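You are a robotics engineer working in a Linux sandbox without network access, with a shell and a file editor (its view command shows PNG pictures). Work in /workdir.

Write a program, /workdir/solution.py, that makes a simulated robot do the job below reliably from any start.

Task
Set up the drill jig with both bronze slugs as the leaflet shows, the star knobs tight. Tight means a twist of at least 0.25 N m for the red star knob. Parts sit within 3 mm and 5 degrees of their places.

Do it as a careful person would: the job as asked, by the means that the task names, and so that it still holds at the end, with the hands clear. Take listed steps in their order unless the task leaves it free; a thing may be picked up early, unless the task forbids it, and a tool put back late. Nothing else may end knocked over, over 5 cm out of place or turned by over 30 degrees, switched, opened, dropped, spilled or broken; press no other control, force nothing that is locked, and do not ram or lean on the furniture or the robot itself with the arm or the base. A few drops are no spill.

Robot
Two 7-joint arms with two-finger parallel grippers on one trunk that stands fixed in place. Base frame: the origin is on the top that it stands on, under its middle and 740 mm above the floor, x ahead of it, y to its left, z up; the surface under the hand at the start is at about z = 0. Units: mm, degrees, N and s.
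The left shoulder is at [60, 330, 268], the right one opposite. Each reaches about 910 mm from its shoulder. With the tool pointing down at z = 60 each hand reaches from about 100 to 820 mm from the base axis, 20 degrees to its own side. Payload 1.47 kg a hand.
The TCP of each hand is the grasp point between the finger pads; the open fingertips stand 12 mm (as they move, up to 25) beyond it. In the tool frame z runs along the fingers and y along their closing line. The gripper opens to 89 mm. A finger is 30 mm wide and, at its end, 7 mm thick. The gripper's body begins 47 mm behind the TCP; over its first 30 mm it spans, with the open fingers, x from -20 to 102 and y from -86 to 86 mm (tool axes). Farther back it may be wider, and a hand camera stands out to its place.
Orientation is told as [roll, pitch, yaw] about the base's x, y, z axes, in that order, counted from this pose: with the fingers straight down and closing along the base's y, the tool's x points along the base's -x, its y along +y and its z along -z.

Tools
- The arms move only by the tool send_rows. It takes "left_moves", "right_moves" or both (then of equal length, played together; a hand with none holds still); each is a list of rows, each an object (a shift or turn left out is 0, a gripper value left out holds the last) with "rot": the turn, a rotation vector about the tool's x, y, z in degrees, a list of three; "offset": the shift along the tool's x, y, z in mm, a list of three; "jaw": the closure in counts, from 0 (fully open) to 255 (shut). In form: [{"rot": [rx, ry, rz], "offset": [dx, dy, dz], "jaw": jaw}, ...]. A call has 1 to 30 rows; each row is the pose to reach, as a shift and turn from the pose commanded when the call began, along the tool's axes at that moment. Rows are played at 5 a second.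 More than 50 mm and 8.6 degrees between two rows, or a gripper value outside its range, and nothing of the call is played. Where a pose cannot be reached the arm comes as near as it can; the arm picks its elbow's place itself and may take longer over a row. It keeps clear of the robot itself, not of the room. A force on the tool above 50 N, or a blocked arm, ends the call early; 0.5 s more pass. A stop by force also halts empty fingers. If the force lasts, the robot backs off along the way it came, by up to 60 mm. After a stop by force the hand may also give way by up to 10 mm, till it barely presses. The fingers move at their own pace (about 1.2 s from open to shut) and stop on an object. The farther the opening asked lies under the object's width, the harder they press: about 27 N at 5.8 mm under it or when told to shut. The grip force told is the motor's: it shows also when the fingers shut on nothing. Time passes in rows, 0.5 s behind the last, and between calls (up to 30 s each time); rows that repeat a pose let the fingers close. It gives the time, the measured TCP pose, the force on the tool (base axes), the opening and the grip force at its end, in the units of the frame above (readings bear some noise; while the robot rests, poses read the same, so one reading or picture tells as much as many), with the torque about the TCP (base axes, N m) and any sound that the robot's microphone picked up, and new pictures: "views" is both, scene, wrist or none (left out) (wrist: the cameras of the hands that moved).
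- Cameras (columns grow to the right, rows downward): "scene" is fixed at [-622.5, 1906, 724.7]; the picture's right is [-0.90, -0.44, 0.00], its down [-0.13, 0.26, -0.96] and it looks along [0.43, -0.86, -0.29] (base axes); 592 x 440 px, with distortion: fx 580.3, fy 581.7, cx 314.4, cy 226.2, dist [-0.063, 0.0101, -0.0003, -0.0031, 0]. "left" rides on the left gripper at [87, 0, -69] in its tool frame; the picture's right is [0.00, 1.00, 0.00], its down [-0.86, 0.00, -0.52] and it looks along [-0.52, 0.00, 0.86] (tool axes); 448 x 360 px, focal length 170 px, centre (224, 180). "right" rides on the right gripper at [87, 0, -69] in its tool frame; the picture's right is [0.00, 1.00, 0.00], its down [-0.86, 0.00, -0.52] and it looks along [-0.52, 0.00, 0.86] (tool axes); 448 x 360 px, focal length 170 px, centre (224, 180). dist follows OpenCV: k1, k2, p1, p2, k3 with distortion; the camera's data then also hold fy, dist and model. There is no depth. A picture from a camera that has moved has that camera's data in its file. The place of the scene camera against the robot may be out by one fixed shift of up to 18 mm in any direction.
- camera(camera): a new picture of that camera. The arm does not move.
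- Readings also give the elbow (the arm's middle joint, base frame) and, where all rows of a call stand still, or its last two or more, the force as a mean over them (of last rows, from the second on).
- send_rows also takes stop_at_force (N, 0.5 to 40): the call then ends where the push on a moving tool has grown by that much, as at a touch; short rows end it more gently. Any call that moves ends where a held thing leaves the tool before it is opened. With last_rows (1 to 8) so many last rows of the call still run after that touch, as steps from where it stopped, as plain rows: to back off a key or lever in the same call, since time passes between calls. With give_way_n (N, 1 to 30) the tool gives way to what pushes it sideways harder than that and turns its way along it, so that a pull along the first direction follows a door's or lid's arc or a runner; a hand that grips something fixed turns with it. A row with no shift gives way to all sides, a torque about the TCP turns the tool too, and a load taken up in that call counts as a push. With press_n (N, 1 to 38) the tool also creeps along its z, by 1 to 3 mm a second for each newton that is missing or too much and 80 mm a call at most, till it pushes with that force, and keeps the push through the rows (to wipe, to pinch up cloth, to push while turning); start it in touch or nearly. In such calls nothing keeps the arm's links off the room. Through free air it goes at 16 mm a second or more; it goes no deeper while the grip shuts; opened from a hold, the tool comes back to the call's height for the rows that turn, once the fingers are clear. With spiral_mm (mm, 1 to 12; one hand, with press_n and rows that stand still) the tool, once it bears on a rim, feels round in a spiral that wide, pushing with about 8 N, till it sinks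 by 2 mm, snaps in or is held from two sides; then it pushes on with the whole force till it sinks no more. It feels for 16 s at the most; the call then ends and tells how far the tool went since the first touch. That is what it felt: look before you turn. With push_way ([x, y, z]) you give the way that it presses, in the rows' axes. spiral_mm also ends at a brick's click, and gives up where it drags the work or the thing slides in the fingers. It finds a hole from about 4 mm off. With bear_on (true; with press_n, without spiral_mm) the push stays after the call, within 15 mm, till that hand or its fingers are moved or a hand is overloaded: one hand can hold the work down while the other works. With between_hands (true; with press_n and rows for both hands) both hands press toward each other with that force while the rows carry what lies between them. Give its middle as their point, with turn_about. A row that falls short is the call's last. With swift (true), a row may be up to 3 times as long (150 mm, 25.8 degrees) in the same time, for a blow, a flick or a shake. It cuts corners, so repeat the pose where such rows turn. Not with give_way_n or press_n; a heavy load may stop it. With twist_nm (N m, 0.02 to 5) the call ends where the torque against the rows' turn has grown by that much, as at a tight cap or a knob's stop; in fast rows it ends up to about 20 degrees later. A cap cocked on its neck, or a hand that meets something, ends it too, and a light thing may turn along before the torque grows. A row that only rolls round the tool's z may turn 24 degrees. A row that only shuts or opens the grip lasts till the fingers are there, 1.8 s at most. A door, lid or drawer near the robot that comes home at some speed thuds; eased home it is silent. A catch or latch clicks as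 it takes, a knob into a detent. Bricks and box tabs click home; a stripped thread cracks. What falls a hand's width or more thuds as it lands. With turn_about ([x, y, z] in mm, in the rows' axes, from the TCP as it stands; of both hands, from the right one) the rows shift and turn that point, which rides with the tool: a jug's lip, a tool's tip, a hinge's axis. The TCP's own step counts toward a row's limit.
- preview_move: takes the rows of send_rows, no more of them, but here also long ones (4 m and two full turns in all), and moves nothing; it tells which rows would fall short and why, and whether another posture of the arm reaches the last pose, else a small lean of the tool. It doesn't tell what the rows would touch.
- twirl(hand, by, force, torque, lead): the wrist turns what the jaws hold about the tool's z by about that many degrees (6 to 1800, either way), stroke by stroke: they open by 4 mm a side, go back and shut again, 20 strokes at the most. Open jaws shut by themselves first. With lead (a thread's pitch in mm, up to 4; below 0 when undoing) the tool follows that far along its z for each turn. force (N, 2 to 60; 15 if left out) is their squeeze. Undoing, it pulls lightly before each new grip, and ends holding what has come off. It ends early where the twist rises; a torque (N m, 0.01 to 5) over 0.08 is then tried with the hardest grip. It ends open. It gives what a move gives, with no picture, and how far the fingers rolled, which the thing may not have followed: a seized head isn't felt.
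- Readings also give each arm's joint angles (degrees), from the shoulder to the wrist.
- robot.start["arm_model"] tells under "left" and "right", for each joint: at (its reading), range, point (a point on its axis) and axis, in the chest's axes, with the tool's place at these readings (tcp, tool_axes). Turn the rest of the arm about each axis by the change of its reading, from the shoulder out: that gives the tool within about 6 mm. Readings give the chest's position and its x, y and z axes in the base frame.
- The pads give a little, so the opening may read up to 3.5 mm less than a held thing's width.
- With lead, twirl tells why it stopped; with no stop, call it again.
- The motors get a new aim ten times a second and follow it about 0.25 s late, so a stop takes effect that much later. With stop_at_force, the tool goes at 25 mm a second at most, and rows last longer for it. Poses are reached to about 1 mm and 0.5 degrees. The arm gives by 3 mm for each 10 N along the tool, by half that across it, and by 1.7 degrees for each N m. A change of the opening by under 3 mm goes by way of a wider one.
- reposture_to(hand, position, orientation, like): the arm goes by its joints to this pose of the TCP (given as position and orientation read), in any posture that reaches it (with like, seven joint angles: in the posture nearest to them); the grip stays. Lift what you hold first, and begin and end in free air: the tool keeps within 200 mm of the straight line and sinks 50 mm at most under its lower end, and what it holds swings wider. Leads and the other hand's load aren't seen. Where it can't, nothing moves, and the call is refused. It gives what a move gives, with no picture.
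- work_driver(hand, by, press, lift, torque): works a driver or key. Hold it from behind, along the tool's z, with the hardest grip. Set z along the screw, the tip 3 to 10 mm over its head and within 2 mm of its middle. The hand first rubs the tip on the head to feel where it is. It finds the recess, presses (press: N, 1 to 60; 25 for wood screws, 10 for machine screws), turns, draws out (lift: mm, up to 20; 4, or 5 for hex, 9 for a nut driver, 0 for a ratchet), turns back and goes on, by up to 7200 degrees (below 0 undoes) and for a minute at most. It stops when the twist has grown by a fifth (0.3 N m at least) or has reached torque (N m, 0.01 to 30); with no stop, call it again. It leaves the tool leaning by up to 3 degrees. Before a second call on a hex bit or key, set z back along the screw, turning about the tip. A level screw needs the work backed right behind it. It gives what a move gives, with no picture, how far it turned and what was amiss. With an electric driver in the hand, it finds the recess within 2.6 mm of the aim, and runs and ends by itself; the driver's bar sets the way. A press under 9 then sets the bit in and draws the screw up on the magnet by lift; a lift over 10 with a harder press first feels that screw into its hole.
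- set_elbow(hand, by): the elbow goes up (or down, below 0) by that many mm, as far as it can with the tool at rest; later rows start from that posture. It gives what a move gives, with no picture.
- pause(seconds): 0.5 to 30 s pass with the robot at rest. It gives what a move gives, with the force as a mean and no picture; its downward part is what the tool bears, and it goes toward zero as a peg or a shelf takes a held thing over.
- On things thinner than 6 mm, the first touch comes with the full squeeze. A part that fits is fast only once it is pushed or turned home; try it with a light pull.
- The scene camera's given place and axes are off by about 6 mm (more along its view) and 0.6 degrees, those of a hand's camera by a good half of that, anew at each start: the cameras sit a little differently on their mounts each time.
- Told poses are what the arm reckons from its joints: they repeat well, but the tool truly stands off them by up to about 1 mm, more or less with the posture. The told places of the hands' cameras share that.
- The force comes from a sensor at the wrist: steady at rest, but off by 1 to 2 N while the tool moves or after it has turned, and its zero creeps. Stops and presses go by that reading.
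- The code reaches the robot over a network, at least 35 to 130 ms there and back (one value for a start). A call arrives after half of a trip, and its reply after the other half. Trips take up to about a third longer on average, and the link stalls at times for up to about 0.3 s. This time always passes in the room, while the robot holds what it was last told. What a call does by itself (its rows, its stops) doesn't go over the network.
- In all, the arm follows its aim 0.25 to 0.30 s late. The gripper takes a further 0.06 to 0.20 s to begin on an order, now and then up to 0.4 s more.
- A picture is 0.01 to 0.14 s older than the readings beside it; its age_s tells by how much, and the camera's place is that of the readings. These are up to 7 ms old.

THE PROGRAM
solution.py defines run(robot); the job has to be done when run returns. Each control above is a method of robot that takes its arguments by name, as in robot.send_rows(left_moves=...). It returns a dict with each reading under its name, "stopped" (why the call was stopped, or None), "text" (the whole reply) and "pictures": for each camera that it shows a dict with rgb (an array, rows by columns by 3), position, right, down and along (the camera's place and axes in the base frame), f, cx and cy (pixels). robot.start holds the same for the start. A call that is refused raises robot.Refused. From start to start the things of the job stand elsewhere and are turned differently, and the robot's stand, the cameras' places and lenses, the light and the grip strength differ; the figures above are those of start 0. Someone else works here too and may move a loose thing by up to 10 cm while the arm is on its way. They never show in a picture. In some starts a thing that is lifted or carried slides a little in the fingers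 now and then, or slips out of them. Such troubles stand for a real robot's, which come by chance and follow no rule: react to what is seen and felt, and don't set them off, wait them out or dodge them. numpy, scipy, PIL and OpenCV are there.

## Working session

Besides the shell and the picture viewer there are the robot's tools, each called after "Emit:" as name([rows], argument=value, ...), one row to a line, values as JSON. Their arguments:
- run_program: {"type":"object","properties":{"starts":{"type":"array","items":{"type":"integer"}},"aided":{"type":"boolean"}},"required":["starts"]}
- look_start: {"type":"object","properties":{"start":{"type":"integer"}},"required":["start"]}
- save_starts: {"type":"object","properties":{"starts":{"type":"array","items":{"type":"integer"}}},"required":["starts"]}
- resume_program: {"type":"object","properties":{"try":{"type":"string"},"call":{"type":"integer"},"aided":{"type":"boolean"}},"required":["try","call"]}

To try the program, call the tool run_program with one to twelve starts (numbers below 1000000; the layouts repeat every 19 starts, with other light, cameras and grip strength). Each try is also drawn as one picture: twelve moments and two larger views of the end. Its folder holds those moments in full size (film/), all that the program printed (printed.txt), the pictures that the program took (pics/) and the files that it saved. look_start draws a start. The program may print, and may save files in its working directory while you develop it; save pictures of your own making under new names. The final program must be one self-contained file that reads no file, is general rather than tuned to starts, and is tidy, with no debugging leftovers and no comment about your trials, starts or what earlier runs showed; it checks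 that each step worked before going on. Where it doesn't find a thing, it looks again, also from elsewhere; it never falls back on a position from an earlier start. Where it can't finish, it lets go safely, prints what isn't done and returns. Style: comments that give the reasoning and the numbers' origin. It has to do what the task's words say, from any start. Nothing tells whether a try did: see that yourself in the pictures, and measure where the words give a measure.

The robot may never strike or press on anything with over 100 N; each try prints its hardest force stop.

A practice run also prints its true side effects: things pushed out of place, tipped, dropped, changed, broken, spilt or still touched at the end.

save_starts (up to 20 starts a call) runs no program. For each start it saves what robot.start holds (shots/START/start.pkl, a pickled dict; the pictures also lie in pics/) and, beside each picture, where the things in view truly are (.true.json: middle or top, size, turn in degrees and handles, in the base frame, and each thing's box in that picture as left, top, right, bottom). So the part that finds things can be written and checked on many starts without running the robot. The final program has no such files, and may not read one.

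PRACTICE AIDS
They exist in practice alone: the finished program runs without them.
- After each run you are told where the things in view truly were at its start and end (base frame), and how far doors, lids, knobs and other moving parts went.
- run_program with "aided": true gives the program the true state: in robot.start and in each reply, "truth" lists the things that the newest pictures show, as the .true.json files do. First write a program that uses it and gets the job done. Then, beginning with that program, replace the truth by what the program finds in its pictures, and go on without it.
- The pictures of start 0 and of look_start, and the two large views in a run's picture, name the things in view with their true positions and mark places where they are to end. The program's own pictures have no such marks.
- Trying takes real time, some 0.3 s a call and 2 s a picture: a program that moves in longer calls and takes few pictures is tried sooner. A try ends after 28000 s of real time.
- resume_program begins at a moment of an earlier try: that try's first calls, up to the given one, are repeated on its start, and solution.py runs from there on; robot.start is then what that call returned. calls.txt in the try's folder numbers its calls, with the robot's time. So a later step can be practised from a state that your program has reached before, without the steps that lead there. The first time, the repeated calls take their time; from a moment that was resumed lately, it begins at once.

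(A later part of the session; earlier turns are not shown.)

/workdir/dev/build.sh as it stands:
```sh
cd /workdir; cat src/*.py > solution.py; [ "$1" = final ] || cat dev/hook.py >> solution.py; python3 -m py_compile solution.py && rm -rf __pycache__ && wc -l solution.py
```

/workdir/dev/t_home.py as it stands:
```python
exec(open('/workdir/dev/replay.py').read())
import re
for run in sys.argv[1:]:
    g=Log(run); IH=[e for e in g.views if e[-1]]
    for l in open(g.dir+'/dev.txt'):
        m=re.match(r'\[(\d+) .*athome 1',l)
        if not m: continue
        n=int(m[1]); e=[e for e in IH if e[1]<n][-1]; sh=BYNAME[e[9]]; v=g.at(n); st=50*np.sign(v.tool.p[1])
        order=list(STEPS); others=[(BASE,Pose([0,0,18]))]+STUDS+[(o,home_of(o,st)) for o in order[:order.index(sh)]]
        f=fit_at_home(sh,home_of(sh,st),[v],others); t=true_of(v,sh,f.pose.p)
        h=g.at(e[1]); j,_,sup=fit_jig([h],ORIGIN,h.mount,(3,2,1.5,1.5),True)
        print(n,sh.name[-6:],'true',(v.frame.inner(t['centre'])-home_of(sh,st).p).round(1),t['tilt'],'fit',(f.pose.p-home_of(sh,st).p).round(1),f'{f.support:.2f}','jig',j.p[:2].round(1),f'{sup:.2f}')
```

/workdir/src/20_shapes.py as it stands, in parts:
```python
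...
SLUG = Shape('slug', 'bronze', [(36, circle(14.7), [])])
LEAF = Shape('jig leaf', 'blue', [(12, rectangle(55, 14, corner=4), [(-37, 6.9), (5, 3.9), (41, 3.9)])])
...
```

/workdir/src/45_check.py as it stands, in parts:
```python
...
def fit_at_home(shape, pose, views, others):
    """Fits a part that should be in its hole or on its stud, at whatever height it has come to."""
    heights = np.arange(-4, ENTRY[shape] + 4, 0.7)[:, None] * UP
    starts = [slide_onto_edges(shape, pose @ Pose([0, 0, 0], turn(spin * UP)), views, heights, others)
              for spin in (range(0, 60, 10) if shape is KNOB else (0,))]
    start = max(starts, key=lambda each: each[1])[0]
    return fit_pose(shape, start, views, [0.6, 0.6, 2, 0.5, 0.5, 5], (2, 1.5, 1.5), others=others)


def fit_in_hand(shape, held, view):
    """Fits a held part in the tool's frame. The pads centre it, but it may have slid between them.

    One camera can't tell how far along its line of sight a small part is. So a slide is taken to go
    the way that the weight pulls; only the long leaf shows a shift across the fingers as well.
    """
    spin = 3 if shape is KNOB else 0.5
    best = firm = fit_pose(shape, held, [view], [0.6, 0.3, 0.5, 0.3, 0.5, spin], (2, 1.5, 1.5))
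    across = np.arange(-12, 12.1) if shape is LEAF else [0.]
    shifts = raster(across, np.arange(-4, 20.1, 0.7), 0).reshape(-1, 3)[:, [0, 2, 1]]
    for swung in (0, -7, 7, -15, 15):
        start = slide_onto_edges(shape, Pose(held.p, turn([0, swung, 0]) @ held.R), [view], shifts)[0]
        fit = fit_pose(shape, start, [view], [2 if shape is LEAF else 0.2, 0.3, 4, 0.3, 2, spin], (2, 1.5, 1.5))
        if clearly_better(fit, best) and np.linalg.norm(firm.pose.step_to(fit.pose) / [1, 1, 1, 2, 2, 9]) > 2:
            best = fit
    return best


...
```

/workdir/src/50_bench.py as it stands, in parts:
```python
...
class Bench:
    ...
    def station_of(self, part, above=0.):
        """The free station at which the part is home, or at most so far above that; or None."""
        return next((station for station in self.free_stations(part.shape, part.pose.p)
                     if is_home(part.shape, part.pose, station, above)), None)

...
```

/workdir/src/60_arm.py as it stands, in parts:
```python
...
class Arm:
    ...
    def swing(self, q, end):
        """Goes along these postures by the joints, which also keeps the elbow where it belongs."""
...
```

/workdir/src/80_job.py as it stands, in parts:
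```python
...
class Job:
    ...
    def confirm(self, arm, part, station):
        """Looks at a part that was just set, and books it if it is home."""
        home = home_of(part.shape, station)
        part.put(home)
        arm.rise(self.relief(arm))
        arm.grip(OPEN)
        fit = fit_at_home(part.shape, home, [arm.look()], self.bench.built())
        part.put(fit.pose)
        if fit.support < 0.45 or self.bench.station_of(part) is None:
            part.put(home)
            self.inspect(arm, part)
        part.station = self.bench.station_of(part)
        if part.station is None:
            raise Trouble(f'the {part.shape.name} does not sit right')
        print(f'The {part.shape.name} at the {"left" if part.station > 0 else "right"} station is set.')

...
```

```bash
cd /workdir; python3 - <<'E'
import re
p='src/45_check.py'; s=open(p).read()
s=s.replace("""    for swung in (0, -7, 7, -15, 15):
""","""    # The pads hold a slug along half its height, which leaves it no way to swing.
    for swung in (0,) if shape is SLUG else (0, -7, 7, -15, 15):
""")
s=s.replace("[2 if shape is LEAF else 0.2, 0.3, 4, 0.3, 2, spin]","[2 if shape is LEAF else 0.2, 0.3, 4, 0.3, 0.5 if shape is SLUG else 2, spin]")
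open(p,'w').write(s)
p='src/80_job.py'; s=open(p).read()
s=s.replace("if fit.support < 0.45 or self.bench.station_of(part) is None:","if fit.support < 0.62 or self.bench.station_of(part) is None:")
open(p,'w').write(s)
E
python3 dev/t_home.py 010_start39 010_start41; cat dev/lib.py; bash dev/build.sh
```

```text
recal right [410.22  30.37   0.  ] 0.78
98 pillar true [-0.   0.8 -0. ] 0 fit [-0.1  0.1 -0.1] 0.81 jig [0.3 0.2] 0.74
124 pillar true [-0.4 -0.2 -0. ] 0 fit [-0.1  0.1  0.3] 0.76 jig [0.2 0.1] 0.76
recal left [410.15  30.44   0.  ] 0.67
156 t ring true [-0.  -0.5 -0. ] 0 fit [-0.5 -0.6 -0.8] 0.67 jig [-0.3 -0.5] 0.58
182 t ring true [-0.3 -0.5 -0. ] 0 fit [-0.5 -0.4 -1.2] 0.76 jig [-0.7  0.1] 0.67
204 slug true [-0.3 -0.5 -0. ] 0 fit [-0.3 -0.4 -0.6] 0.73 jig [-0.8  0.1] 0.70
227 slug true [-0.   0.5 -0. ] 0 fit [-0.1  0.2 -0.1] 0.73 jig [-0.2 -0.7] 0.60
251 g leaf true [-0.  -1.4 -0. ] 0 fit [-0.3 -1.5 -0.7] 0.73 jig [0.3 0.1] 0.61
285 g leaf true [  1.9 -51.4 -36. ] 180 fit [-0.  -0.2 -3.2] 0.20 jig [ 0.2 -0.1] 0.48
recal right [409.64 -69.98   0.  ] 0.78
97 pillar true [14.4  1.1 11. ] 0 fit [ 0.2 -0.4 -2.6] 0.55 jig [ 0.  -0.1] 0.75
139 pillar true [ 65.5 -18.8 -31. ] 90 fit [-0.   0.1  3.7] 0.28 jig [0.2 0. ] 0.74
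170 pillar true [0.4 0.1 0. ] 0 fit [-0.1  0.3 -0. ] 0.71 jig [0.4 0.4] 0.75
255 pillar true [0.3 0.1 0. ] 0 fit [-0.1 -0.3 -0.3] 0.75 jig [ 0.  -0.1] 0.76
recal left [409.99 -69.35   0.  ] 0.72
290 t ring true [ 1.  -0.6  0. ] 0 fit [-0.2  0.2 -2. ] 0.73 jig [ 0.2 -0.1] 0.67
379 t ring true [ 0.3 -0.1  0. ] 0 fit [-0.  -0.3 -0.9] 0.79 jig [-0.2 -0.5] 0.67
401 slug true [ 0.3 -0.1  0. ] 0 fit [ 0.1 -0.2 -0.4] 0.71 jig [-0.  -0.3] 0.69
423 slug true [ 1.4 -0.1  0. ] 0 fit [ 0.3 -0.6 -0.9] 0.81 jig [ 0.4 -0.6] 0.64
448 g leaf true [0.4 1.  0. ] 0 fit [0.1 0.3 0. ] 0.78 jig [-0.   0.1] 0.64
484 g leaf true [ 0.  -1.7  0. ] 0 fit [ 1.2 -0.9  0.5] 0.91 jig [0.7 0.1] 0.56
504  guide true [ 0.  -0.6 -0.6] 0 fit [-0.   0.1  0.1] 0.78 jig [0.1 0.1] 0.55
532  guide true [10.4  3.9 10.4] 0 fit [-0.  -0.1 -2.7] 0.49 jig [ 0.1 -0.3] 0.58
560  guide true [ 0.4 -2.1 -0.6] 0 fit [ 0.  -0.1 -1. ] 0.35 jig [-0. -0.] 0.52
657  guide true [ 9.4  2.9 10.4] 0 fit [-0.  -0.1 -1.5] 0.55 jig [ 0.5 -0.8] 0.58
679 washer true [12.3  5.   7.5] 47 fit [ 0.1 -0.2 -4. ] 0.39 jig [0.7 0. ] 0.62
707 washer true [12.3  4.   7.5] 48 fit [ 0.1 -0.1 -4.1] 0.33 jig [ 0.5 -0. ] 0.62
735 washer true [13.3  1.   8.5] 51 fit [ 0.  -0.1 -3.9] 0.43 jig [0.1 0.3] 0.57
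786 washer true [ 1.  -0.7 -0.5] 0 fit [ 0.8  0.2 -0.3] 0.82 jig [0.1 0.2] 0.62
916 washer true [15.3  6.  -0.5] 0 fit [ 0.1 -0.1 13.4] 0.20 jig [ 0.1 -0. ] 0.63
import sys,glob,time; sys.path.insert(0,'/workdir/dev')
from tools import load,sheet,pickle
for f in sorted(glob.glob('/workdir/src/*.py')): exec(compile(open(f).read(),f,'exec'))
np.set_printoptions(precision=2,suppress=True,linewidth=200)
I0=Pose([0,0,0])
def view_of(p,mount=I0,frame=I0):
    h=p['hand']; st=p['state']
    v=View(p,frame,frame.inverse()@Pose(st[h+'_position'],tool_axes(st[h+'_orientation'])),st[h+'_gripper_width'],mount); v.tag=p['tag']; v.side=h; v.truth=p.get('truth'); return v
def start_views(st): return [view_of(dict(st['pictures'][h],hand=h,state=st,tag='start')) for h in SIDES]
def vcrop(v,X,half=35,size=280,P=(),col=(255,0,255)):
    u,w=v.project(np.array(X,float)); k=size/(2*half)
    im=cv2.warpAffine(np.uint8(v.rgb),np.array([[-k,0,size/2+k*u],[0,-k,size/2+k*w]]),(size,size),flags=cv2.INTER_CUBIC)
    if len(P):
        for q in (np.array([u,w])-v.project(P))*k+size/2: cv2.circle(im,(int(q[0]*8),int(q[1]*8)),5,col,-1,cv2.LINE_AA,3)
    return im
def dataset(run):
    s=load(run); B=[t for p in s for t in p['truth'] or [] if t['name']=='jig base'][0]['centre']
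    jig0=Pose([B[0]+4,B[1]-5,0],turn(1.5*UP)); cal={}
    for h in SIDES:
        V=[view_of(p) for p in s if p['hand']==h and p['tag']=='cal']
        cal[h]=calibrate(V,jig0) if V else (Pose([B[0],B[1],0]),I0,0)
    things=[]
    for p in s:
        for t in p['truth'] or []:
            if not any(o['name']==t['name'] and np.linalg.norm(np.subtract(o['centre'],t['centre']))<15 for o in things): things.append(t)
    return [view_of(p,cal[p['hand']][1]) for p in s],cal,B,things
RUNS=['005_start0','005_start10']+[f'008_start{n}' for n in range(20,29)]+[f'009_start{n}' for n in (30,31,32,33,35,36,37)]
SH={'pillar':PILLAR,'ring':RING,'slug':SLUG,'leaf':LEAF,'guide':GUIDE,'washer':WASHER,'knob':KNOB}
def shape_of(t): return SH.get(t['name'].split()[-1])
def true_pose(t,az=None):
    sh=shape_of(t); R=turn((t['yaw']+(90 if sh is LEAF else 0))*UP)
    if t['tilt']>1 and az is not None: R=turn(t['tilt']*level(az+90))@R
    return Pose(t['centre'],R)
def closes(run):
    V,cal,B,things=dataset(run); out=[]
    for t in things:
        vs=[v for v in V if isinstance(v.tag,tuple) and v.tag[1]['name']==t['name'] and np.linalg.norm(np.subtract(v.tag[1]['centre'],t['centre']))<5]
        if vs: out.append((t,vs,cal[vs[0].side][0].p-[B[0],B[1],0]))
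    return out
_cal=None
def cached(run):
    """views (calibrated), jigs per side, B, [(truth, {side: Pose})]"""
    global _cal,_truth
    if _cal is None: _cal=pickle.load(open('/workdir/dev/cal.pkl','rb')); _truth=pickle.load(open('/workdir/dev/truth.pkl','rb'))
    c=_cal[run]; jigs={h:Pose(c[h][0],c[h][1]) for h in SIDES}
    V=[view_of(p,Pose(c[p['hand']][2],c[p['hand']][3])) for p in load(run)]
    return V,jigs,[(t,{h:Pose(p[0],p[1]) for h,p in per.items()}) for t,per in _truth[run]]

def jigged(run):
    """everything in the jig's frame"""
    V,jigs,T=cached(run); c=_cal[run]; jigs={h:j.flattened() for h,j in jigs.items()}
    tint={h:board_tint([v for v in V if v.side==h and v.tag=='cal'],jigs[h]) for h in SIDES}
    V=[view_of(p,Pose(c[p['hand']][2],c[p['hand']][3]),jigs[p['hand']]) for p in load(run)]
    for v in V: v.sort_colours(tint[v.side])
    return V,jigs,[(t,{h:jigs[h].inverse()@p for h,p in per.items()}) for t,per in T]
1805 solution.py
```

```bash
cd /workdir; sed -i 's/heights = np.arange(-4, ENTRY\[shape\] + 4, 0.7)/heights = np.arange(-1.4, ENTRY[shape] + 4, 0.7)/' src/45_check.py; python3 dev/t_home.py 010_start39 010_start41 | awk '{print}' | cut -c1-110 | grep -v recal; bash dev/build.sh
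```

```text
98 pillar true [-0.   0.8 -0. ] 0 fit [-0.1  0.1 -0. ] 0.81 jig [0.3 0.2] 0.74
124 pillar true [-0.4 -0.2 -0. ] 0 fit [-0.   0.1  0.4] 0.76 jig [0.2 0.1] 0.76
156 t ring true [-0.  -0.5 -0. ] 0 fit [-0.5 -0.6 -0.7] 0.66 jig [-0.3 -0.5] 0.58
182 t ring true [-0.3 -0.5 -0. ] 0 fit [-0.4 -0.4 -1.1] 0.76 jig [-0.7  0.1] 0.67
204 slug true [-0.3 -0.5 -0. ] 0 fit [-0.3 -0.4 -0.6] 0.75 jig [-0.8  0.1] 0.70
227 slug true [-0.   0.5 -0. ] 0 fit [-0.2  0.1 -0.2] 0.74 jig [-0.2 -0.7] 0.60
251 g leaf true [-0.  -1.4 -0. ] 0 fit [-0.3 -1.5 -0.7] 0.73 jig [0.3 0.1] 0.61
285 g leaf true [  1.9 -51.4 -36. ] 180 fit [ 0.  -0.2 -2.3] 0.19 jig [ 0.2 -0.1] 0.48
97 pillar true [14.4  1.1 11. ] 0 fit [ 0.2 -0.3 -2.2] 0.50 jig [ 0.  -0.1] 0.75
139 pillar true [ 65.5 -18.8 -31. ] 90 fit [-0.1  0.1  3.6] 0.28 jig [0.2 0. ] 0.74
170 pillar true [0.4 0.1 0. ] 0 fit [-0.1  0.3 -0.1] 0.71 jig [0.4 0.4] 0.75
255 pillar true [0.3 0.1 0. ] 0 fit [-0.  -0.3 -0.2] 0.75 jig [ 0.  -0.1] 0.76
290 t ring true [ 1.  -0.6  0. ] 0 fit [-0.2  0.2 -2. ] 0.73 jig [ 0.2 -0.1] 0.67
379 t ring true [ 0.3 -0.1  0. ] 0 fit [-0.  -0.3 -1. ] 0.84 jig [-0.2 -0.5] 0.67
401 slug true [ 0.3 -0.1  0. ] 0 fit [ 0.1 -0.2 -0.4] 0.69 jig [-0.  -0.3] 0.69
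423 slug true [ 1.4 -0.1  0. ] 0 fit [ 0.3 -0.5 -0.9] 0.80 jig [ 0.4 -0.6] 0.64
448 g leaf true [0.4 1.  0. ] 0 fit [0.1 0.3 0. ] 0.78 jig [-0.   0.1] 0.64
484 g leaf true [ 0.  -1.7  0. ] 0 fit [ 1.2 -0.9  0.5] 0.91 jig [0.7 0.1] 0.56
504  guide true [ 0.  -0.6 -0.6] 0 fit [ 0.2 -0.  -1.1] 0.76 jig [0.1 0.1] 0.55
532  guide true [10.4  3.9 10.4] 0 fit [ 0.1 -0.2 -1.3] 0.57 jig [ 0.1 -0.3] 0.58
560  guide true [ 0.4 -2.1 -0.6] 0 fit [ 0.1 -0.2 -0.9] 0.36 jig [-0. -0.] 0.52
657  guide true [ 9.4  2.9 10.4] 0 fit [ 0.  -0.1 -1.2] 0.55 jig [ 0.5 -0.8] 0.58
679 washer true [12.3  5.   7.5] 47 fit [ 0.1 -0.3 -0.9] 0.24 jig [0.7 0. ] 0.62
707 washer true [12.3  4.   7.5] 48 fit [ 0.  -0.2 -0.6] 0.28 jig [ 0.5 -0. ] 0.62
735 washer true [13.3  1.   8.5] 51 fit [-0.  -0.  -1.3] 0.24 jig [0.1 0.3] 0.57
786 washer true [ 1.  -0.7 -0.5] 0 fit [ 0.8  0.2 -0.3] 0.83 jig [0.1 0.2] 0.62
916 washer true [15.3  6.  -0.5] 0 fit [ 0.1 -0.1 13.7] 0.21 jig [ 0.1 -0. ] 0.63
1805 solution.py
```

Emit:
run_program(starts=[58,60], aided=true)

```text
start 58: the program ran to its end; ended at 1186 s after 481 calls; force stops 0; side effects: none; picture: runs/011_start58/film.png
truly, at the start (base frame, mm): white seat ring middle [453.0, 214.0, 19.0], turned -143.0 degrees; bronze slug middle [252.0, 128.0, 26.0], turned -143.0 degrees; rest pillar middle [114.0, 35.0, 31.0], turned -116.0 degrees; blue jig leaf middle [301.0, 362.0, 14.0], turned -110.0 degrees; black drill guide middle [382.0, 296.0, 19.0], turned -136.0 degrees; thick washer middle [255.0, 205.0, 18.0], turned -90.0 degrees; white seat ring middle [190.0, -143.0, 15.0], turned 127.0 degrees; bronze slug middle [373.0, 197.0, 26.0], turned 174.0 degrees; rest pillar middle [437.0, -303.0, 39.0], turned 61.0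 degrees; blue jig leaf middle [356.0, -139.0, 14.0], turned -149.0 degrees; black drill guide middle [213.0, 4.0, 19.0], turned 172.0 degrees; thick washer middle [255.0, -145.0, 18.0], turned -90.0 degrees; red star knob middle [164.0, 150.0, 12.0], turned 75.0 degrees; red star knob middle [84.0, -172.0, 12.0], turned 20.0 degrees; jig base middle [410.0, 30.0, 51.0], turned -90.0 degrees; jig kit board middle [370.0, 30.0, 10.0], turned -90.0 degrees
truly, at the end (base frame, mm): white seat ring middle [377.0, 80.0, 27.0], turned -173.0 degrees; bronze slug middle [376.0, -21.0, 46.0], turned -128.0 degrees; rest pillar middle [454.0, 80.0, 48.0], turned -150.0 degrees; blue jig leaf middle [414.0, 79.0, 70.0], turned -90.0 degrees; black drill guide middle [377.0, 79.0, 76.0], turned -5.0 degrees; thick washer middle [419.0, 79.0, 78.0], turned -91.0 degrees; white seat ring middle [376.0, -20.0, 27.0], turned -166.0 degrees; bronze slug middle [377.0, 80.0, 46.0], turned 166.0 degrees; rest pillar middle [454.0, -20.0, 48.0], turned 81.0 degrees; blue jig leaf middle [413.0, -20.0, 70.0], turned -90.0 degrees; black drill guide middle [376.0, -21.0, 76.0], turned -158.0 degrees; thick washer middle [418.0, -20.0, 78.0], turned -59.0 degrees; red star knob middle [418.0, 80.0, 92.0], turned 7.0 degrees; red star knob middle [418.0, -20.0, 92.0], turned -23.0 degrees
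truly, parts that move: brown mailer front wall turns from 90 (shut) to 0 (open) degrees: 0 at the start, 0 to 0 on the way, 0 at the end; brown mailer left front ear turns from 90 (shut) to 0 (open) degrees: -0 at the start, -0 to -0 on the way, -0 at the end; brown mailer left back ear turns from 90 (shut) to 0 (open) degrees: 0 at the start, 0 to 0 on the way, 0 at the end
[269] Setback: the fingers shut at 0 mm instead of on the drill guide.
[280] Setback: the drill guide is not where it was.
[311] Setback: the fingers can't get at the drill guide.
[481] The jig is set up and both star knobs are tight.

start 60: the program crashed; ended at 489 s after 257 calls; force stops 0; side effects: none; picture: runs/011_start60/film.png
truly, at the start (base frame, mm): white seat ring middle [87.0, 174.0, 11.0], turned -58.0 degrees; bronze slug middle [145.0, 11.0, 18.0], turned 119.0 degrees; rest pillar middle [140.0, -93.0, 31.0], turned -61.0 degrees; blue jig leaf middle [469.0, 259.0, 18.0], turned 9.0 degrees; black drill guide middle [396.0, 240.0, 19.0], turned -128.0 degrees; thick washer middle [255.0, 105.0, 18.0], turned -90.0 degrees; white seat ring middle [165.0, -164.0, 11.0], turned -162.0 degrees; bronze slug middle [301.0, -87.0, 26.0], turned -169.0 degrees; rest pillar middle [346.0, -203.0, 39.0], turned 174.0 degrees; blue jig leaf middle [457.0, -374.0, 14.0], turned -94.0 degrees; black drill guide middle [321.0, -423.0, 19.0], turned -114.0 degrees; thick washer middle [255.0, -245.0, 18.0], turned -90.0 degrees; red star knob middle [253.0, -31.0, 20.0], turned 78.0 degrees; red star knob middle [211.0, -332.0, 20.0], turned -174.0 degrees; jig base middle [410.0, -70.0, 51.0], turned -90.0 degrees; jig kit board middle [370.0, -70.0, 10.0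], turned -90.0 degrees
truly, at the end (base frame, mm): white seat ring middle [83.0, 225.0, 11.0], turned -59.0 degrees; bronze slug middle [145.0, 11.0, 18.0], turned 119.0 degrees; rest pillar middle [454.0, -120.0, 48.0], turned -114.0 degrees; blue jig leaf middle [469.0, 260.0, 18.0], turned 9.0 degrees; black drill guide middle [396.0, 240.0, 19.0], turned -128.0 degrees; thick washer middle [255.0, 105.0, 18.0], turned -90.0 degrees; white seat ring middle [376.0, -120.0, 27.0], turned -98.0 degrees; bronze slug middle [301.0, -87.0, 26.0], turned -169.0 degrees; rest pillar middle [454.0, -20.0, 48.0], turned 166.0 degrees; blue jig leaf middle [457.0, -374.0, 14.0], turned -94.0 degrees; black drill guide middle [321.0, -423.0, 19.0], turned -114.0 degrees; thick washer middle [255.0, -245.0, 18.0], turned -90.0 degrees; red star knob middle [253.0, -31.0, 20.0], turned 78.0 degrees; red star knob middle [211.0, -332.0, 20.0], turned -174.0 degrees; jig kit board middle [370.0, -70.0, 10.0], turned -90.0 degrees; jig base middle [410.0, -70.0, 51.0], turned -90.0 degrees
truly, parts that move: brown mailer left inner wall turns from 90 (shut) to 0 (open) degrees: 0 at the start, 0 to 0 on the way, 0 at the end
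[150] Setback: the seat ring slipped out of the fingers.
[206] Setback: the fingers shut at 0 mm instead of on the seat ring.
[221] Setback: the seat ring is not where it was.
[241] Setback: the arm fell short.
[249] A view was left out: the arm fell short.
[250] A view was left out: the arm fell short.
[257] Not done: 1 x seat ring, 2 x slug, 2 x jig leaf, 2 x drill guide, 2 x washer, 2 x star knob
Traceback (most recent call last):
  File "solution.py", line 1802, in run
    try: _run(_Proxy(robot))
         ~~~~^^^^^^^^^^^^^^^
  File "solution.py", line 1736, in run
    job.assemble()
    ~~~~~~~~~~~~^^
  File "solution.py", line 1708, in assemble
    self.advance(part) if part else self.search(shape)
    ~~~~~~~~~~~~^^^^^^
  File "solution.py", line 1655, in advance
    self.inspect(plan.arm if plan else min(self.workers, key=lambda arm: np.linalg.norm(arm.shoulder - part.pose.p)), part)
    ~~~~~~~~~~~~^^^^^^^^^^^^^^^^^^^^^^^^^^^^^^^^^^^^^^^^^^^^^^^^^^^^^^^^^^^^^^^^^^^^^^^^^^^^^^^^^^^^^^^^^^^^^^^^^^^^^^^^^^^
  File "solution.py", line 1784, in g
    r=f(*a,**k)
  File "solution.py", line 1509, in inspect
    fits = [fit for fit in find_parts(shape, views, point - 40, point + 40, self.bench, [point])
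                           ~~~~~~~~~~^^^^^^^^^^^^^^^^^^^^^^^^^^^^^^^^^^^^^^^^^^^^^^^^^^^^^^^^^^^
  File "solution.py", line 1784, in g
    r=f(*a,**k)
  File "solution.py", line 698, in find_parts
    for _, colour, poses in itertools.islice(free, len(hints) + 12):
                            ~~~~~~~~~~~~~~~~^^^^^^^^^^^^^^^^^^^^^^^
  File "solution.py", line 697, in <genexpr>
    free = (guess for guess in guesses(shape, views, cells, hints) if not bench.taken(guess[0]))
                               ~~~~~~~^^^^^^^^^^^^^^^^^^^^^^^^^^^^
  File "solution.py", line 646, in guesses
    answers += [cv2.filter2D(colour, -1, section_filter(shape, R), borderType=cv2.BORDER_CONSTANT) for R in rest]
                ~~~~~~~~~~~~^^^^^^^^^^^^^^^^^^^^^^^^^^^^^^^^^^^^^^^^^^^^^^^^^^^^^^^^^^^^^^^^^^^^^^
cv2.error: OpenCV(4.12.0) :-1: error: (-5:Bad argument) in function 'filter2D'
> Overload resolution failed:
>  - src is not a numpy array, neither a scalar
>  - Expected Ptr<cv::UMat> for argument 'src'
```

```bash
cd /workdir; ls runs/011_start58 runs/011_start60; cut -c1-220 runs/011_start58/dev.txt
```

```text
runs/011_start58:
calls.txt
dev.txt
film
film.png
log.pkl
pics
printed.txt
solution.py

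runs/011_start60:
calls.txt
dev.txt
film
film.png
log.pkl
pics
printed.txt
solution.py
[14 24s] calibrate [-2.0, -3.6, 0.0] [-2.4, 0.7, -3.4, 0.0, -0.1, 0.0] 0.77
[55 97s] calibrate [-2.7, -3.7, 0.0] [-1.1, 1.0, 3.2, -0.1, -0.0, 0.0] 0.71
[76 132s] find rest pillar 19 630 [([-296.0, 5.0, 31.0], 0, 0.64), ([27.0, -332.0, 39.0], 0, 0.56), ([-181.0, 24.0, 15.0], 102, 0.28), ([-182.0, -33.0, 22.0], 106, 0.25)]
[76 132s] find seat ring 19 630 [([43.0, 184.0, 19.0], 0, 0.7), ([-220.0, -173.0, 14.0], 11, 0.64), ([-184.0, 5.0, 29.0], 90, 0.35), ([-184.0, -35.0, 29.0], 91, 0.33)]
[76 132s] find slug 19 630 [([-37.0, 167.0, 26.0], 0, 0.79), ([-158.0, 98.0, 26.0], 0, 0.71), ([-321.0, -200.0, 15.0], 90, 0.17), ([-326.0, 242.0, 15.0], 90, 0.08)]
[76 132s] find jig leaf 19 630 [([-55.0, -168.0, 14.0], 0, 0.8), ([-109.0, 333.0, 14.0], 1, 0.72)]
[76 132s] find drill guide 19 630 [([-27.0, 266.0, 19.0], 0, 0.69), ([-197.0, -26.0, 19.0], 0, 0.59), ([-89.0, 245.0, 19.0], 180, 0.22), ([-90.0, -245.0, 19.0], 180, 0.2)]
[76 132s] find washer 19 630 [([-155.0, 175.0, 17.0], 0, 0.62), ([-155.0, -175.0, 17.0], 0, 0.59), ([-54.0, 12.0, 30.0], 23, 0.24), ([-53.0, -11.0, 31.0], 25, 0.22)]
[76 132s] find star knob 19 630 [([-246.0, 121.0, 11.0], 0, 0.86), ([-326.0, -202.0, 11.0], 0, 0.77)]
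[76 132s] ready 155s real
[84 159s] find rest pillar 2 80 [([-295.0, 5.0, 31.0], 0, 0.36)]
[84 159s] inspected right rest pillar [-295.3, 5.0, 31.0] 0 true-est [-0.7, 0.3, -0.0] tilt 0
[84 159s] plan right merit 14.1 slant 0 aside None
[88 167s] grasped w 17.6 want 17.9 err [0.4, 0.6, -0.0]
[93 176s] inhand [-0.3, -0.2, -0.1, 0.0, -0.1, 0.0] sup 0.68 ex 28 true-est [-0.9, 0.0, -0.2] tilt 0
[93 176s] home [0.7, 0.4, -0.0]
[96 183s] felt 0.2 [-0.0, 0.2, 0.2] [0.0, 0.1, 0.3]
[100 188s] athome 1 [-0.1, -0.2, -0.5] tilt 0.1 sup 0.73 ex 45 true-est [0.1, 0.6, 0.5] tilt 0
[100 188s] >>> The rest pillar at the left station is set.
[106 198s] find rest pillar 2 80 [([27.0, -333.0, 39.0], 0, 0.63), ([35.0, -310.0, 17.0], 90, 0.12)]
[106 198s] inspected right rest pillar [27.0, -332.7, 39.0] 0 true-est [0.2, 0.1, 0.0] tilt 0
[106 198s] plan right merit 14.3 slant 0 aside None
[110 208s] grasped w 17.9 want 18.0 err [0.1, 0.1, 0.6]
[114 216s] inhand [0.2, -0.2, 0.2, -0.0, -0.1, 0.0] sup 0.66 ex 30 true-est [-0.4, 0.4, -0.2] tilt 1
[114 216s] home [0.4, -0.2, -0.0]
[117 222s] felt 0.6 [0.4, 0.4, 0.6] [0.0, -0.1, 0.7]
[121 228s] athome 1 [-0.0, -0.2, -0.8] tilt 0.2 sup 0.74 ex 46 true-est [0.1, 0.6, 0.8] tilt 0
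[121 228s] >>> The rest pillar at the right station is set.
[126 237s] find seat ring 2 80 [([43.0, 184.0, 19.0], 0, 0.74)]
[126 237s] inspected right seat ring [43.3, 184.3, 18.8] 0 true-est [-0.3, 0.2, 0.2] tilt 0
[126 237s] plan right merit 14.3 slant 0 aside None
[130 247s] grasped w 41.6 want 42.0 err [-0.2, -0.3, 0.6]
[135 254s] inhand [-0.1, -0.1, 0.3, -0.0, -0.1, -0.0] sup 0.64 ex 58 true-est [-0.3, -0.1, 0.1] tilt 0
[135 254s] home [0.1, 0.1, 0.1]
[138 261s] felt 0.2 [0.1, 0.3, 0.2] [-0.4, -0.1, 0.6]
[142 266s] athome 1 [-0.3, 0.2, -1.7] tilt 0.1 sup 0.83 ex 60 true-est [0.3, 0.2, 1.7] tilt 0
[142 266s] >>> The seat ring at the left station is set.
[160 299s] find seat ring 2 79 [([-221.0, -173.0, 15.0], 12, 0.73)]
[160 299s] inspected left seat ring [-220.6, -173.0, 15.0] 12 true-est [-0.2, 0.5, 0.0] tilt 12
[160 299s] plan left merit 14.3 slant 12 aside None
[164 309s] grasped w 40.3 want 42.0 err [-0.2, 0.8, -0.2]
[168 317s] inhand [-0.1, 0.2, 4.6, -0.0, -0.2, -0.0] sup 0.72 ex 69 true-est [-0.5, 0.5, 0.4] tilt 0
[168 317s] home [-0.5, -0.4, 0.0]
[172 325s] STOP send_rows stopped in row 3 (left hand): it sank and bears again, or is held from two sides; the commanded pose is now the measured one
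[174 328s] felt -0.9 [0.3, 0.2, -0.9] [-0.1, 0.0, 0.3]
[178 333s] athome 1 [-0.3, -0.1, -0.3] tilt 0.1 sup 0.74 ex 66 true-est [-0.4, 0.4, 0.3] tilt 0
[178 333s] >>> The seat ring at the right station is set.
[183 340s] find slug 2 80 [([-37.0, 167.0, 26.0], 0, 0.85)]
[183 340s] inspected left slug [-37.1, 167.1, 26.0] 0 true-est [-0.4, 0.2, 0.0] tilt 0
[183 340s] plan left merit 14.3 slant 0 aside None
[187 350s] grasped w 29.4 want 29.4 err [-0.2, 0.2, 0.2]
[191 356s] inhand [-0.2, 0.1, 0.0, 0.0, 0.1, 0.0] sup 0.82 ex 36 true-est [0.2, 0.5, -0.6] tilt 0
[191 356s] home [0.3, 0.3, 0.0]
[194 361s] felt 0.1 [0.3, -0.3, 0.1] [-0.1, 0.0, 0.3]
[198 366s] athome 1 [0.0, 0.3, -0.8] tilt 0.1 sup 0.71 ex 31 true-est [0.3, -0.0, 0.8] tilt 0
[198 366s] >>> The slug at the left station is set.
[203 373s] find slug 2 80 [([-158.0, 98.0, 26.0], 0, 0.86)]
[203 373s] inspected left slug [-158.2, 98.0, 25.9] 0 true-est [-0.4, 0.4, 0.1] tilt 0
[203 373s] plan left merit 14.0 slant 0 aside None
[207 383s] grasped w 29.4 want 29.4 err [0.6, -0.2, -0.0]
[211 389s] inhand [-0.7, 0.1, -0.3, -0.0, 0.1, -0.0] sup 0.82 ex 36 true-est [0.0, -0.1, 0.1] tilt 0
[211 389s] home [0.1, -0.4, -0.0]
[214 395s] felt -0.1 [0.0, -0.6, -0.1] [-0.2, 0.3, 0.1]
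[218 400s] athome 1 [-0.3, -0.4, -0.6] tilt 0.1 sup 0.67 ex 27 true-est [-0.4, -0.3, 0.6] tilt 0
[218 400s] >>> The slug at the right station is set.
[224 410s] find jig leaf 2 80 [([-55.0, -169.0, 14.0], 4, 0.81)]
[224 410s] inspected left jig leaf [-55.4, -168.9, 13.8] 4 true-est [0.6, 0.2, 0.2] tilt 0
[224 410s] plan left merit 7.3 slant 4 aside None
[228 421s] grasped w 28.5 want 28.0 err [0.4, -0.0, -0.4]
[232 428s] inhand [-0.5, 0.3, -0.4, 0.1, 0.1, 0.0] sup 0.75 ex 72 true-est [-0.1, 0.3, 0.3] tilt 4
[232 428s] home [-0.0, -0.3, 0.1]
[235 435s] felt 0.4 [0.2, -0.1, 0.4] [0.3, 0.1, -2.1]
[239 440s] athome 1 [-0.2, -0.2, 0.1] tilt 0.1 sup 0.87 ex 108 true-est [-0.5, 0.5, -0.1] tilt 0
[239 440s] >>> The jig leaf at the right station is set.
[245 450s] find jig leaf 2 80 [([-109.0, 332.0, 14.0], 2, 0.79)]
[245 450s] inspected left jig leaf [-108.9, 332.2, 14.0] 2 true-est [-0.5, 0.2, -0.0] tilt 0
[245 450s] plan left merit 13.0 slant 2 aside None
[249 462s] grasped w 28.2 want 28.0 err [-0.8, -0.1, 0.4]
[253 469s] inhand [0.4, 0.3, 0.5, 0.1, 0.5, 0.1] sup 0.84 ex 88 true-est [0.0, 0.2, -0.2] tilt 1
[253 469s] home [0.0, 0.1, -0.0]
[256 476s] felt 0.2 [-0.4, -0.4, 0.2] [-0.4, 0.2, -2.0]
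[260 481s] athome 1 [-0.2, -0.2, -0.2] tilt 0.2 sup 0.88 ex 113 true-est [-0.5, 0.5, 0.2] tilt 0
[260 481s] >>> The jig leaf at the left station is set.
[264 487s] find drill guide 2 80 [([-27.0, 266.0, 19.0], 0, 0.79)]
[264 487s] inspected left drill guide [-27.0, 266.1, 19.1] 0 true-est [-1.5, 0.2, -0.1] tilt 0
[264 487s] plan left merit 14.3 slant 0 aside None
[269 499s] >>> Setback: the fingers shut at 0 mm instead of on the drill guide.
[280 513s] find drill guide 2 80 [([-69.0, 228.0, 19.0], 90, 0.43), ([-22.0, 265.0, 19.0], 90, 0.13)]
[280 513s] find drill guide 2 340 [([-69.0, 228.0, 19.0], 90, 0.48), ([-58.0, 99.0, 22.0], 79, 0.28), ([-92.0, 244.0, 19.0], 90, 0.23), ([-91.0, 174.0, 19.0], 180, 0.18)]
[280 513s] >>> Setback: the drill guide is not where it was.
[291 528s] find drill guide 2 80 [([-197.0, -26.0, 19.0], 0, 0.74)]
[291 528s] inspected left drill guide [-197.3, -26.1, 19.0] 0 true-est [-0.4, 0.5, 0.0] tilt 0
[291 528s] plan left merit 14.3 slant 0 aside None
[295 539s] grasped w 22.1 want 21.4 err [-0.4, 0.6, -0.2]
[299 545s] inhand [-0.1, 0.0, -0.1, 0.0, 0.1, -0.0] sup 0.60 ex 20 true-est [0.6, -0.4, 0.6] tilt 0
[299 545s] home [-0.2, -0.2, 0.1]
[302 550s] felt -0.7 [0.0, -0.3, -0.7] [0.2, -0.2, 0.9]
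[306 555s] athome 1 [-0.1, -0.1, -1.3] tilt 0.0 sup 0.65 ex 19 true-est [0.4, -0.6, 0.7] tilt 0
[306 555s] >>> The drill guide at the right station is set.
[311 564s] find drill guide 2 80 [([-69.0, 228.0, 19.0], 93, 0.44), ([-90.0, 246.0, 19.0], 180, 0.24)]
[311 564s] inspected left drill guide [-68.7, 227.8, 19.0] 93 true-est [-2.8, -0.4, -1.0] tilt 67
[311 564s] >>> Setback: the fingers can't get at the drill guide.
[321 577s] find drill guide 2 80 [([-72.0, 227.0, 20.0], 73, 0.68), ([-90.0, 246.0, 19.0], 180, 0.29)]
[321 577s] inspected left drill guide [-71.6, 227.0, 20.0] 73 true-est [0.1, 0.3, -2.0] tilt 67
[321 577s] plan left merit 19.2 slant 30 aside ([4.0, 191.0, 38.0], 43)
[325 587s] grasped w 22.4 want 21.4 err [-0.5, 0.0, -0.3]
[339 613s] find drill guide 2 80 [([-8.0, 173.0, 19.0], 0, 0.77)]
[339 613s] inspected left drill guide [-7.6, 173.2, 19.0] 0 true-est [0.1, 0.1, 0.0] tilt 0
[339 613s] plan left merit 14.3 slant 0 aside None
[343 622s] grasped w 22.1 want 21.4 err [-0.1, -0.2, -0.3]
[347 628s] inhand [-0.2, 0.1, -0.2, -0.0, 0.1, 0.0] sup 0.65 ex 25 true-est [-0.2, -0.4, 0.2] tilt 0
[347 628s] home [-0.2, -0.2, -0.1]
[350 632s] felt -0.8 [0.7, -0.6, -0.8] [-0.1, 0.3, 0.6]
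[354 638s] athome 1 [0.0, -0.0, -1.1] tilt 0.0 sup 0.67 ex 20 true-est [0.4, -0.7, 0.5] tilt 0
[354 638s] >>> The drill guide at the left station is set.
[359 645s] find washer 2 80 [([-155.0, 175.0, 17.0], 0, 0.69)]
[359 645s] inspected left washer [-155.1, 175.1, 17.3] 0 true-est [-0.4, 0.3, 0.7] tilt 0
[359 645s] plan left merit 6.5 slant 0 aside None
[363 655s] grasped w 24.0 want 24.0 err [0.1, -0.2, -0.2]
[367 661s] inhand [-0.3, 0.0, -0.0, -0.0, 0.1, 0.0] sup 0.86 ex 36 true-est [-0.3, 0.0, 0.7] tilt 1
[367 661s] home [0.2, -0.0, -0.1]
[370 666s] felt -0.0 [-0.0, -0.1, -0.0] [-0.4, 0.5, 0.6]
[374 671s] athome 1 [-0.2, -0.1, -1.1] tilt 0.0 sup 0.85 ex 36 true-est [0.6, 0.4, 0.6] tilt 0
[374 671s] >>> The washer at the left station is set.
[379 680s] find washer 2 80 [([-156.0, -175.0, 17.0], 0, 0.79)]
[379 680s] inspected left washer [-155.6, -175.0, 17.4] 0 true-est [-0.2, 0.4, 0.6] tilt 0
[379 680s] plan left merit 7.9 slant 0 aside None
[383 690s] grasped w 24.0 want 24.0 err [-0.3, -0.2, 0.5]
[387 697s] inhand [0.0, 0.0, 0.2, 0.0, 0.1, -0.0] sup 0.84 ex 34 true-est [0.0, 0.3, -0.1] tilt 1
[387 697s] home [-0.0, -0.1, -0.1]
[390 702s] felt -0.0 [0.3, 0.2, -0.0] [0.4, -0.6, -0.1]
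[394 707s] athome 1 [-0.1, -0.1, -0.9] tilt 0.0 sup 0.89 ex 27 true-est [0.4, 0.4, 0.4] tilt 0
[394 707s] >>> The washer at the right station is set.
[412 741s] find star knob 2 79 [([-246.0, 120.0, 11.0], 0, 0.89)]
[412 741s] inspected right star knob [-245.5, 120.2, 11.0] 0 true-est [-0.5, 0.1, 1.0] tilt 0
[412 741s] plan right merit 14.3 slant 0 aside None
[416 751s] grasped w 32.0 want 33.5 err [0.1, -0.3, 0.3]
[420 759s] inhand [0.0, -0.1, 0.1, -0.0, 0.0, 0.0] sup 0.87 ex 46 true-est [0.3, 1.0, 0.7] tilt 0
[420 759s] home [0.3, 0.2, 0.0]
[423 763s] felt -0.7 [-0.5, -0.3, -0.7] [-0.4, -0.8, 0.3]
[426 932s] STOP twirl the twist at the wrist rose to the torque asked for
[426 932s] tight tips 92.3
[429 936s] athome 1 [0.1, 0.1, -0.2] tilt 0.0 sup 0.87 ex 74 true-est [-0.1, 0.3, -0.3] tilt 0
[429 936s] >>> The star knob at the left station is set.
[449 974s] find star knob 2 80 [([-326.0, -202.0, 12.0], 0, 0.89)]
[449 974s] inspected left star knob [-326.3, -202.3, 11.7] 0 true-est [-0.5, 0.9, 0.3] tilt 0
[449 974s] plan left merit 13.9 slant 0 aside None
[456 988s] grasped w 32.0 want 33.5 err [-0.9, -0.8, 0.3]
[460 995s] inhand [0.4, 0.1, 0.3, 0.0, 0.1, -0.1] sup 0.89 ex 48 true-est [0.3, 0.5, -0.0] tilt 0
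[460 995s] home [-0.3, -0.2, -0.0]
[463 1000s] felt 0.1 [-0.1, -0.1, 0.1] [-0.3, 0.2, -0.2]
[466 1166s] STOP twirl the twist at the wrist rose to the torque asked for
[466 1166s] tight tips 93.8
[469 1170s] athome 1 [-0.3, -0.0, 0.1] tilt 0.0 sup 0.89 ex 78 true-est [-0.4, 0.3, -0.6] tilt 0
[469 1170s] >>> The star knob at the right station is set.
[481 1186s] >>> The jig is set up and both star knobs are tight.
[481 1186s] end 2184s real
```

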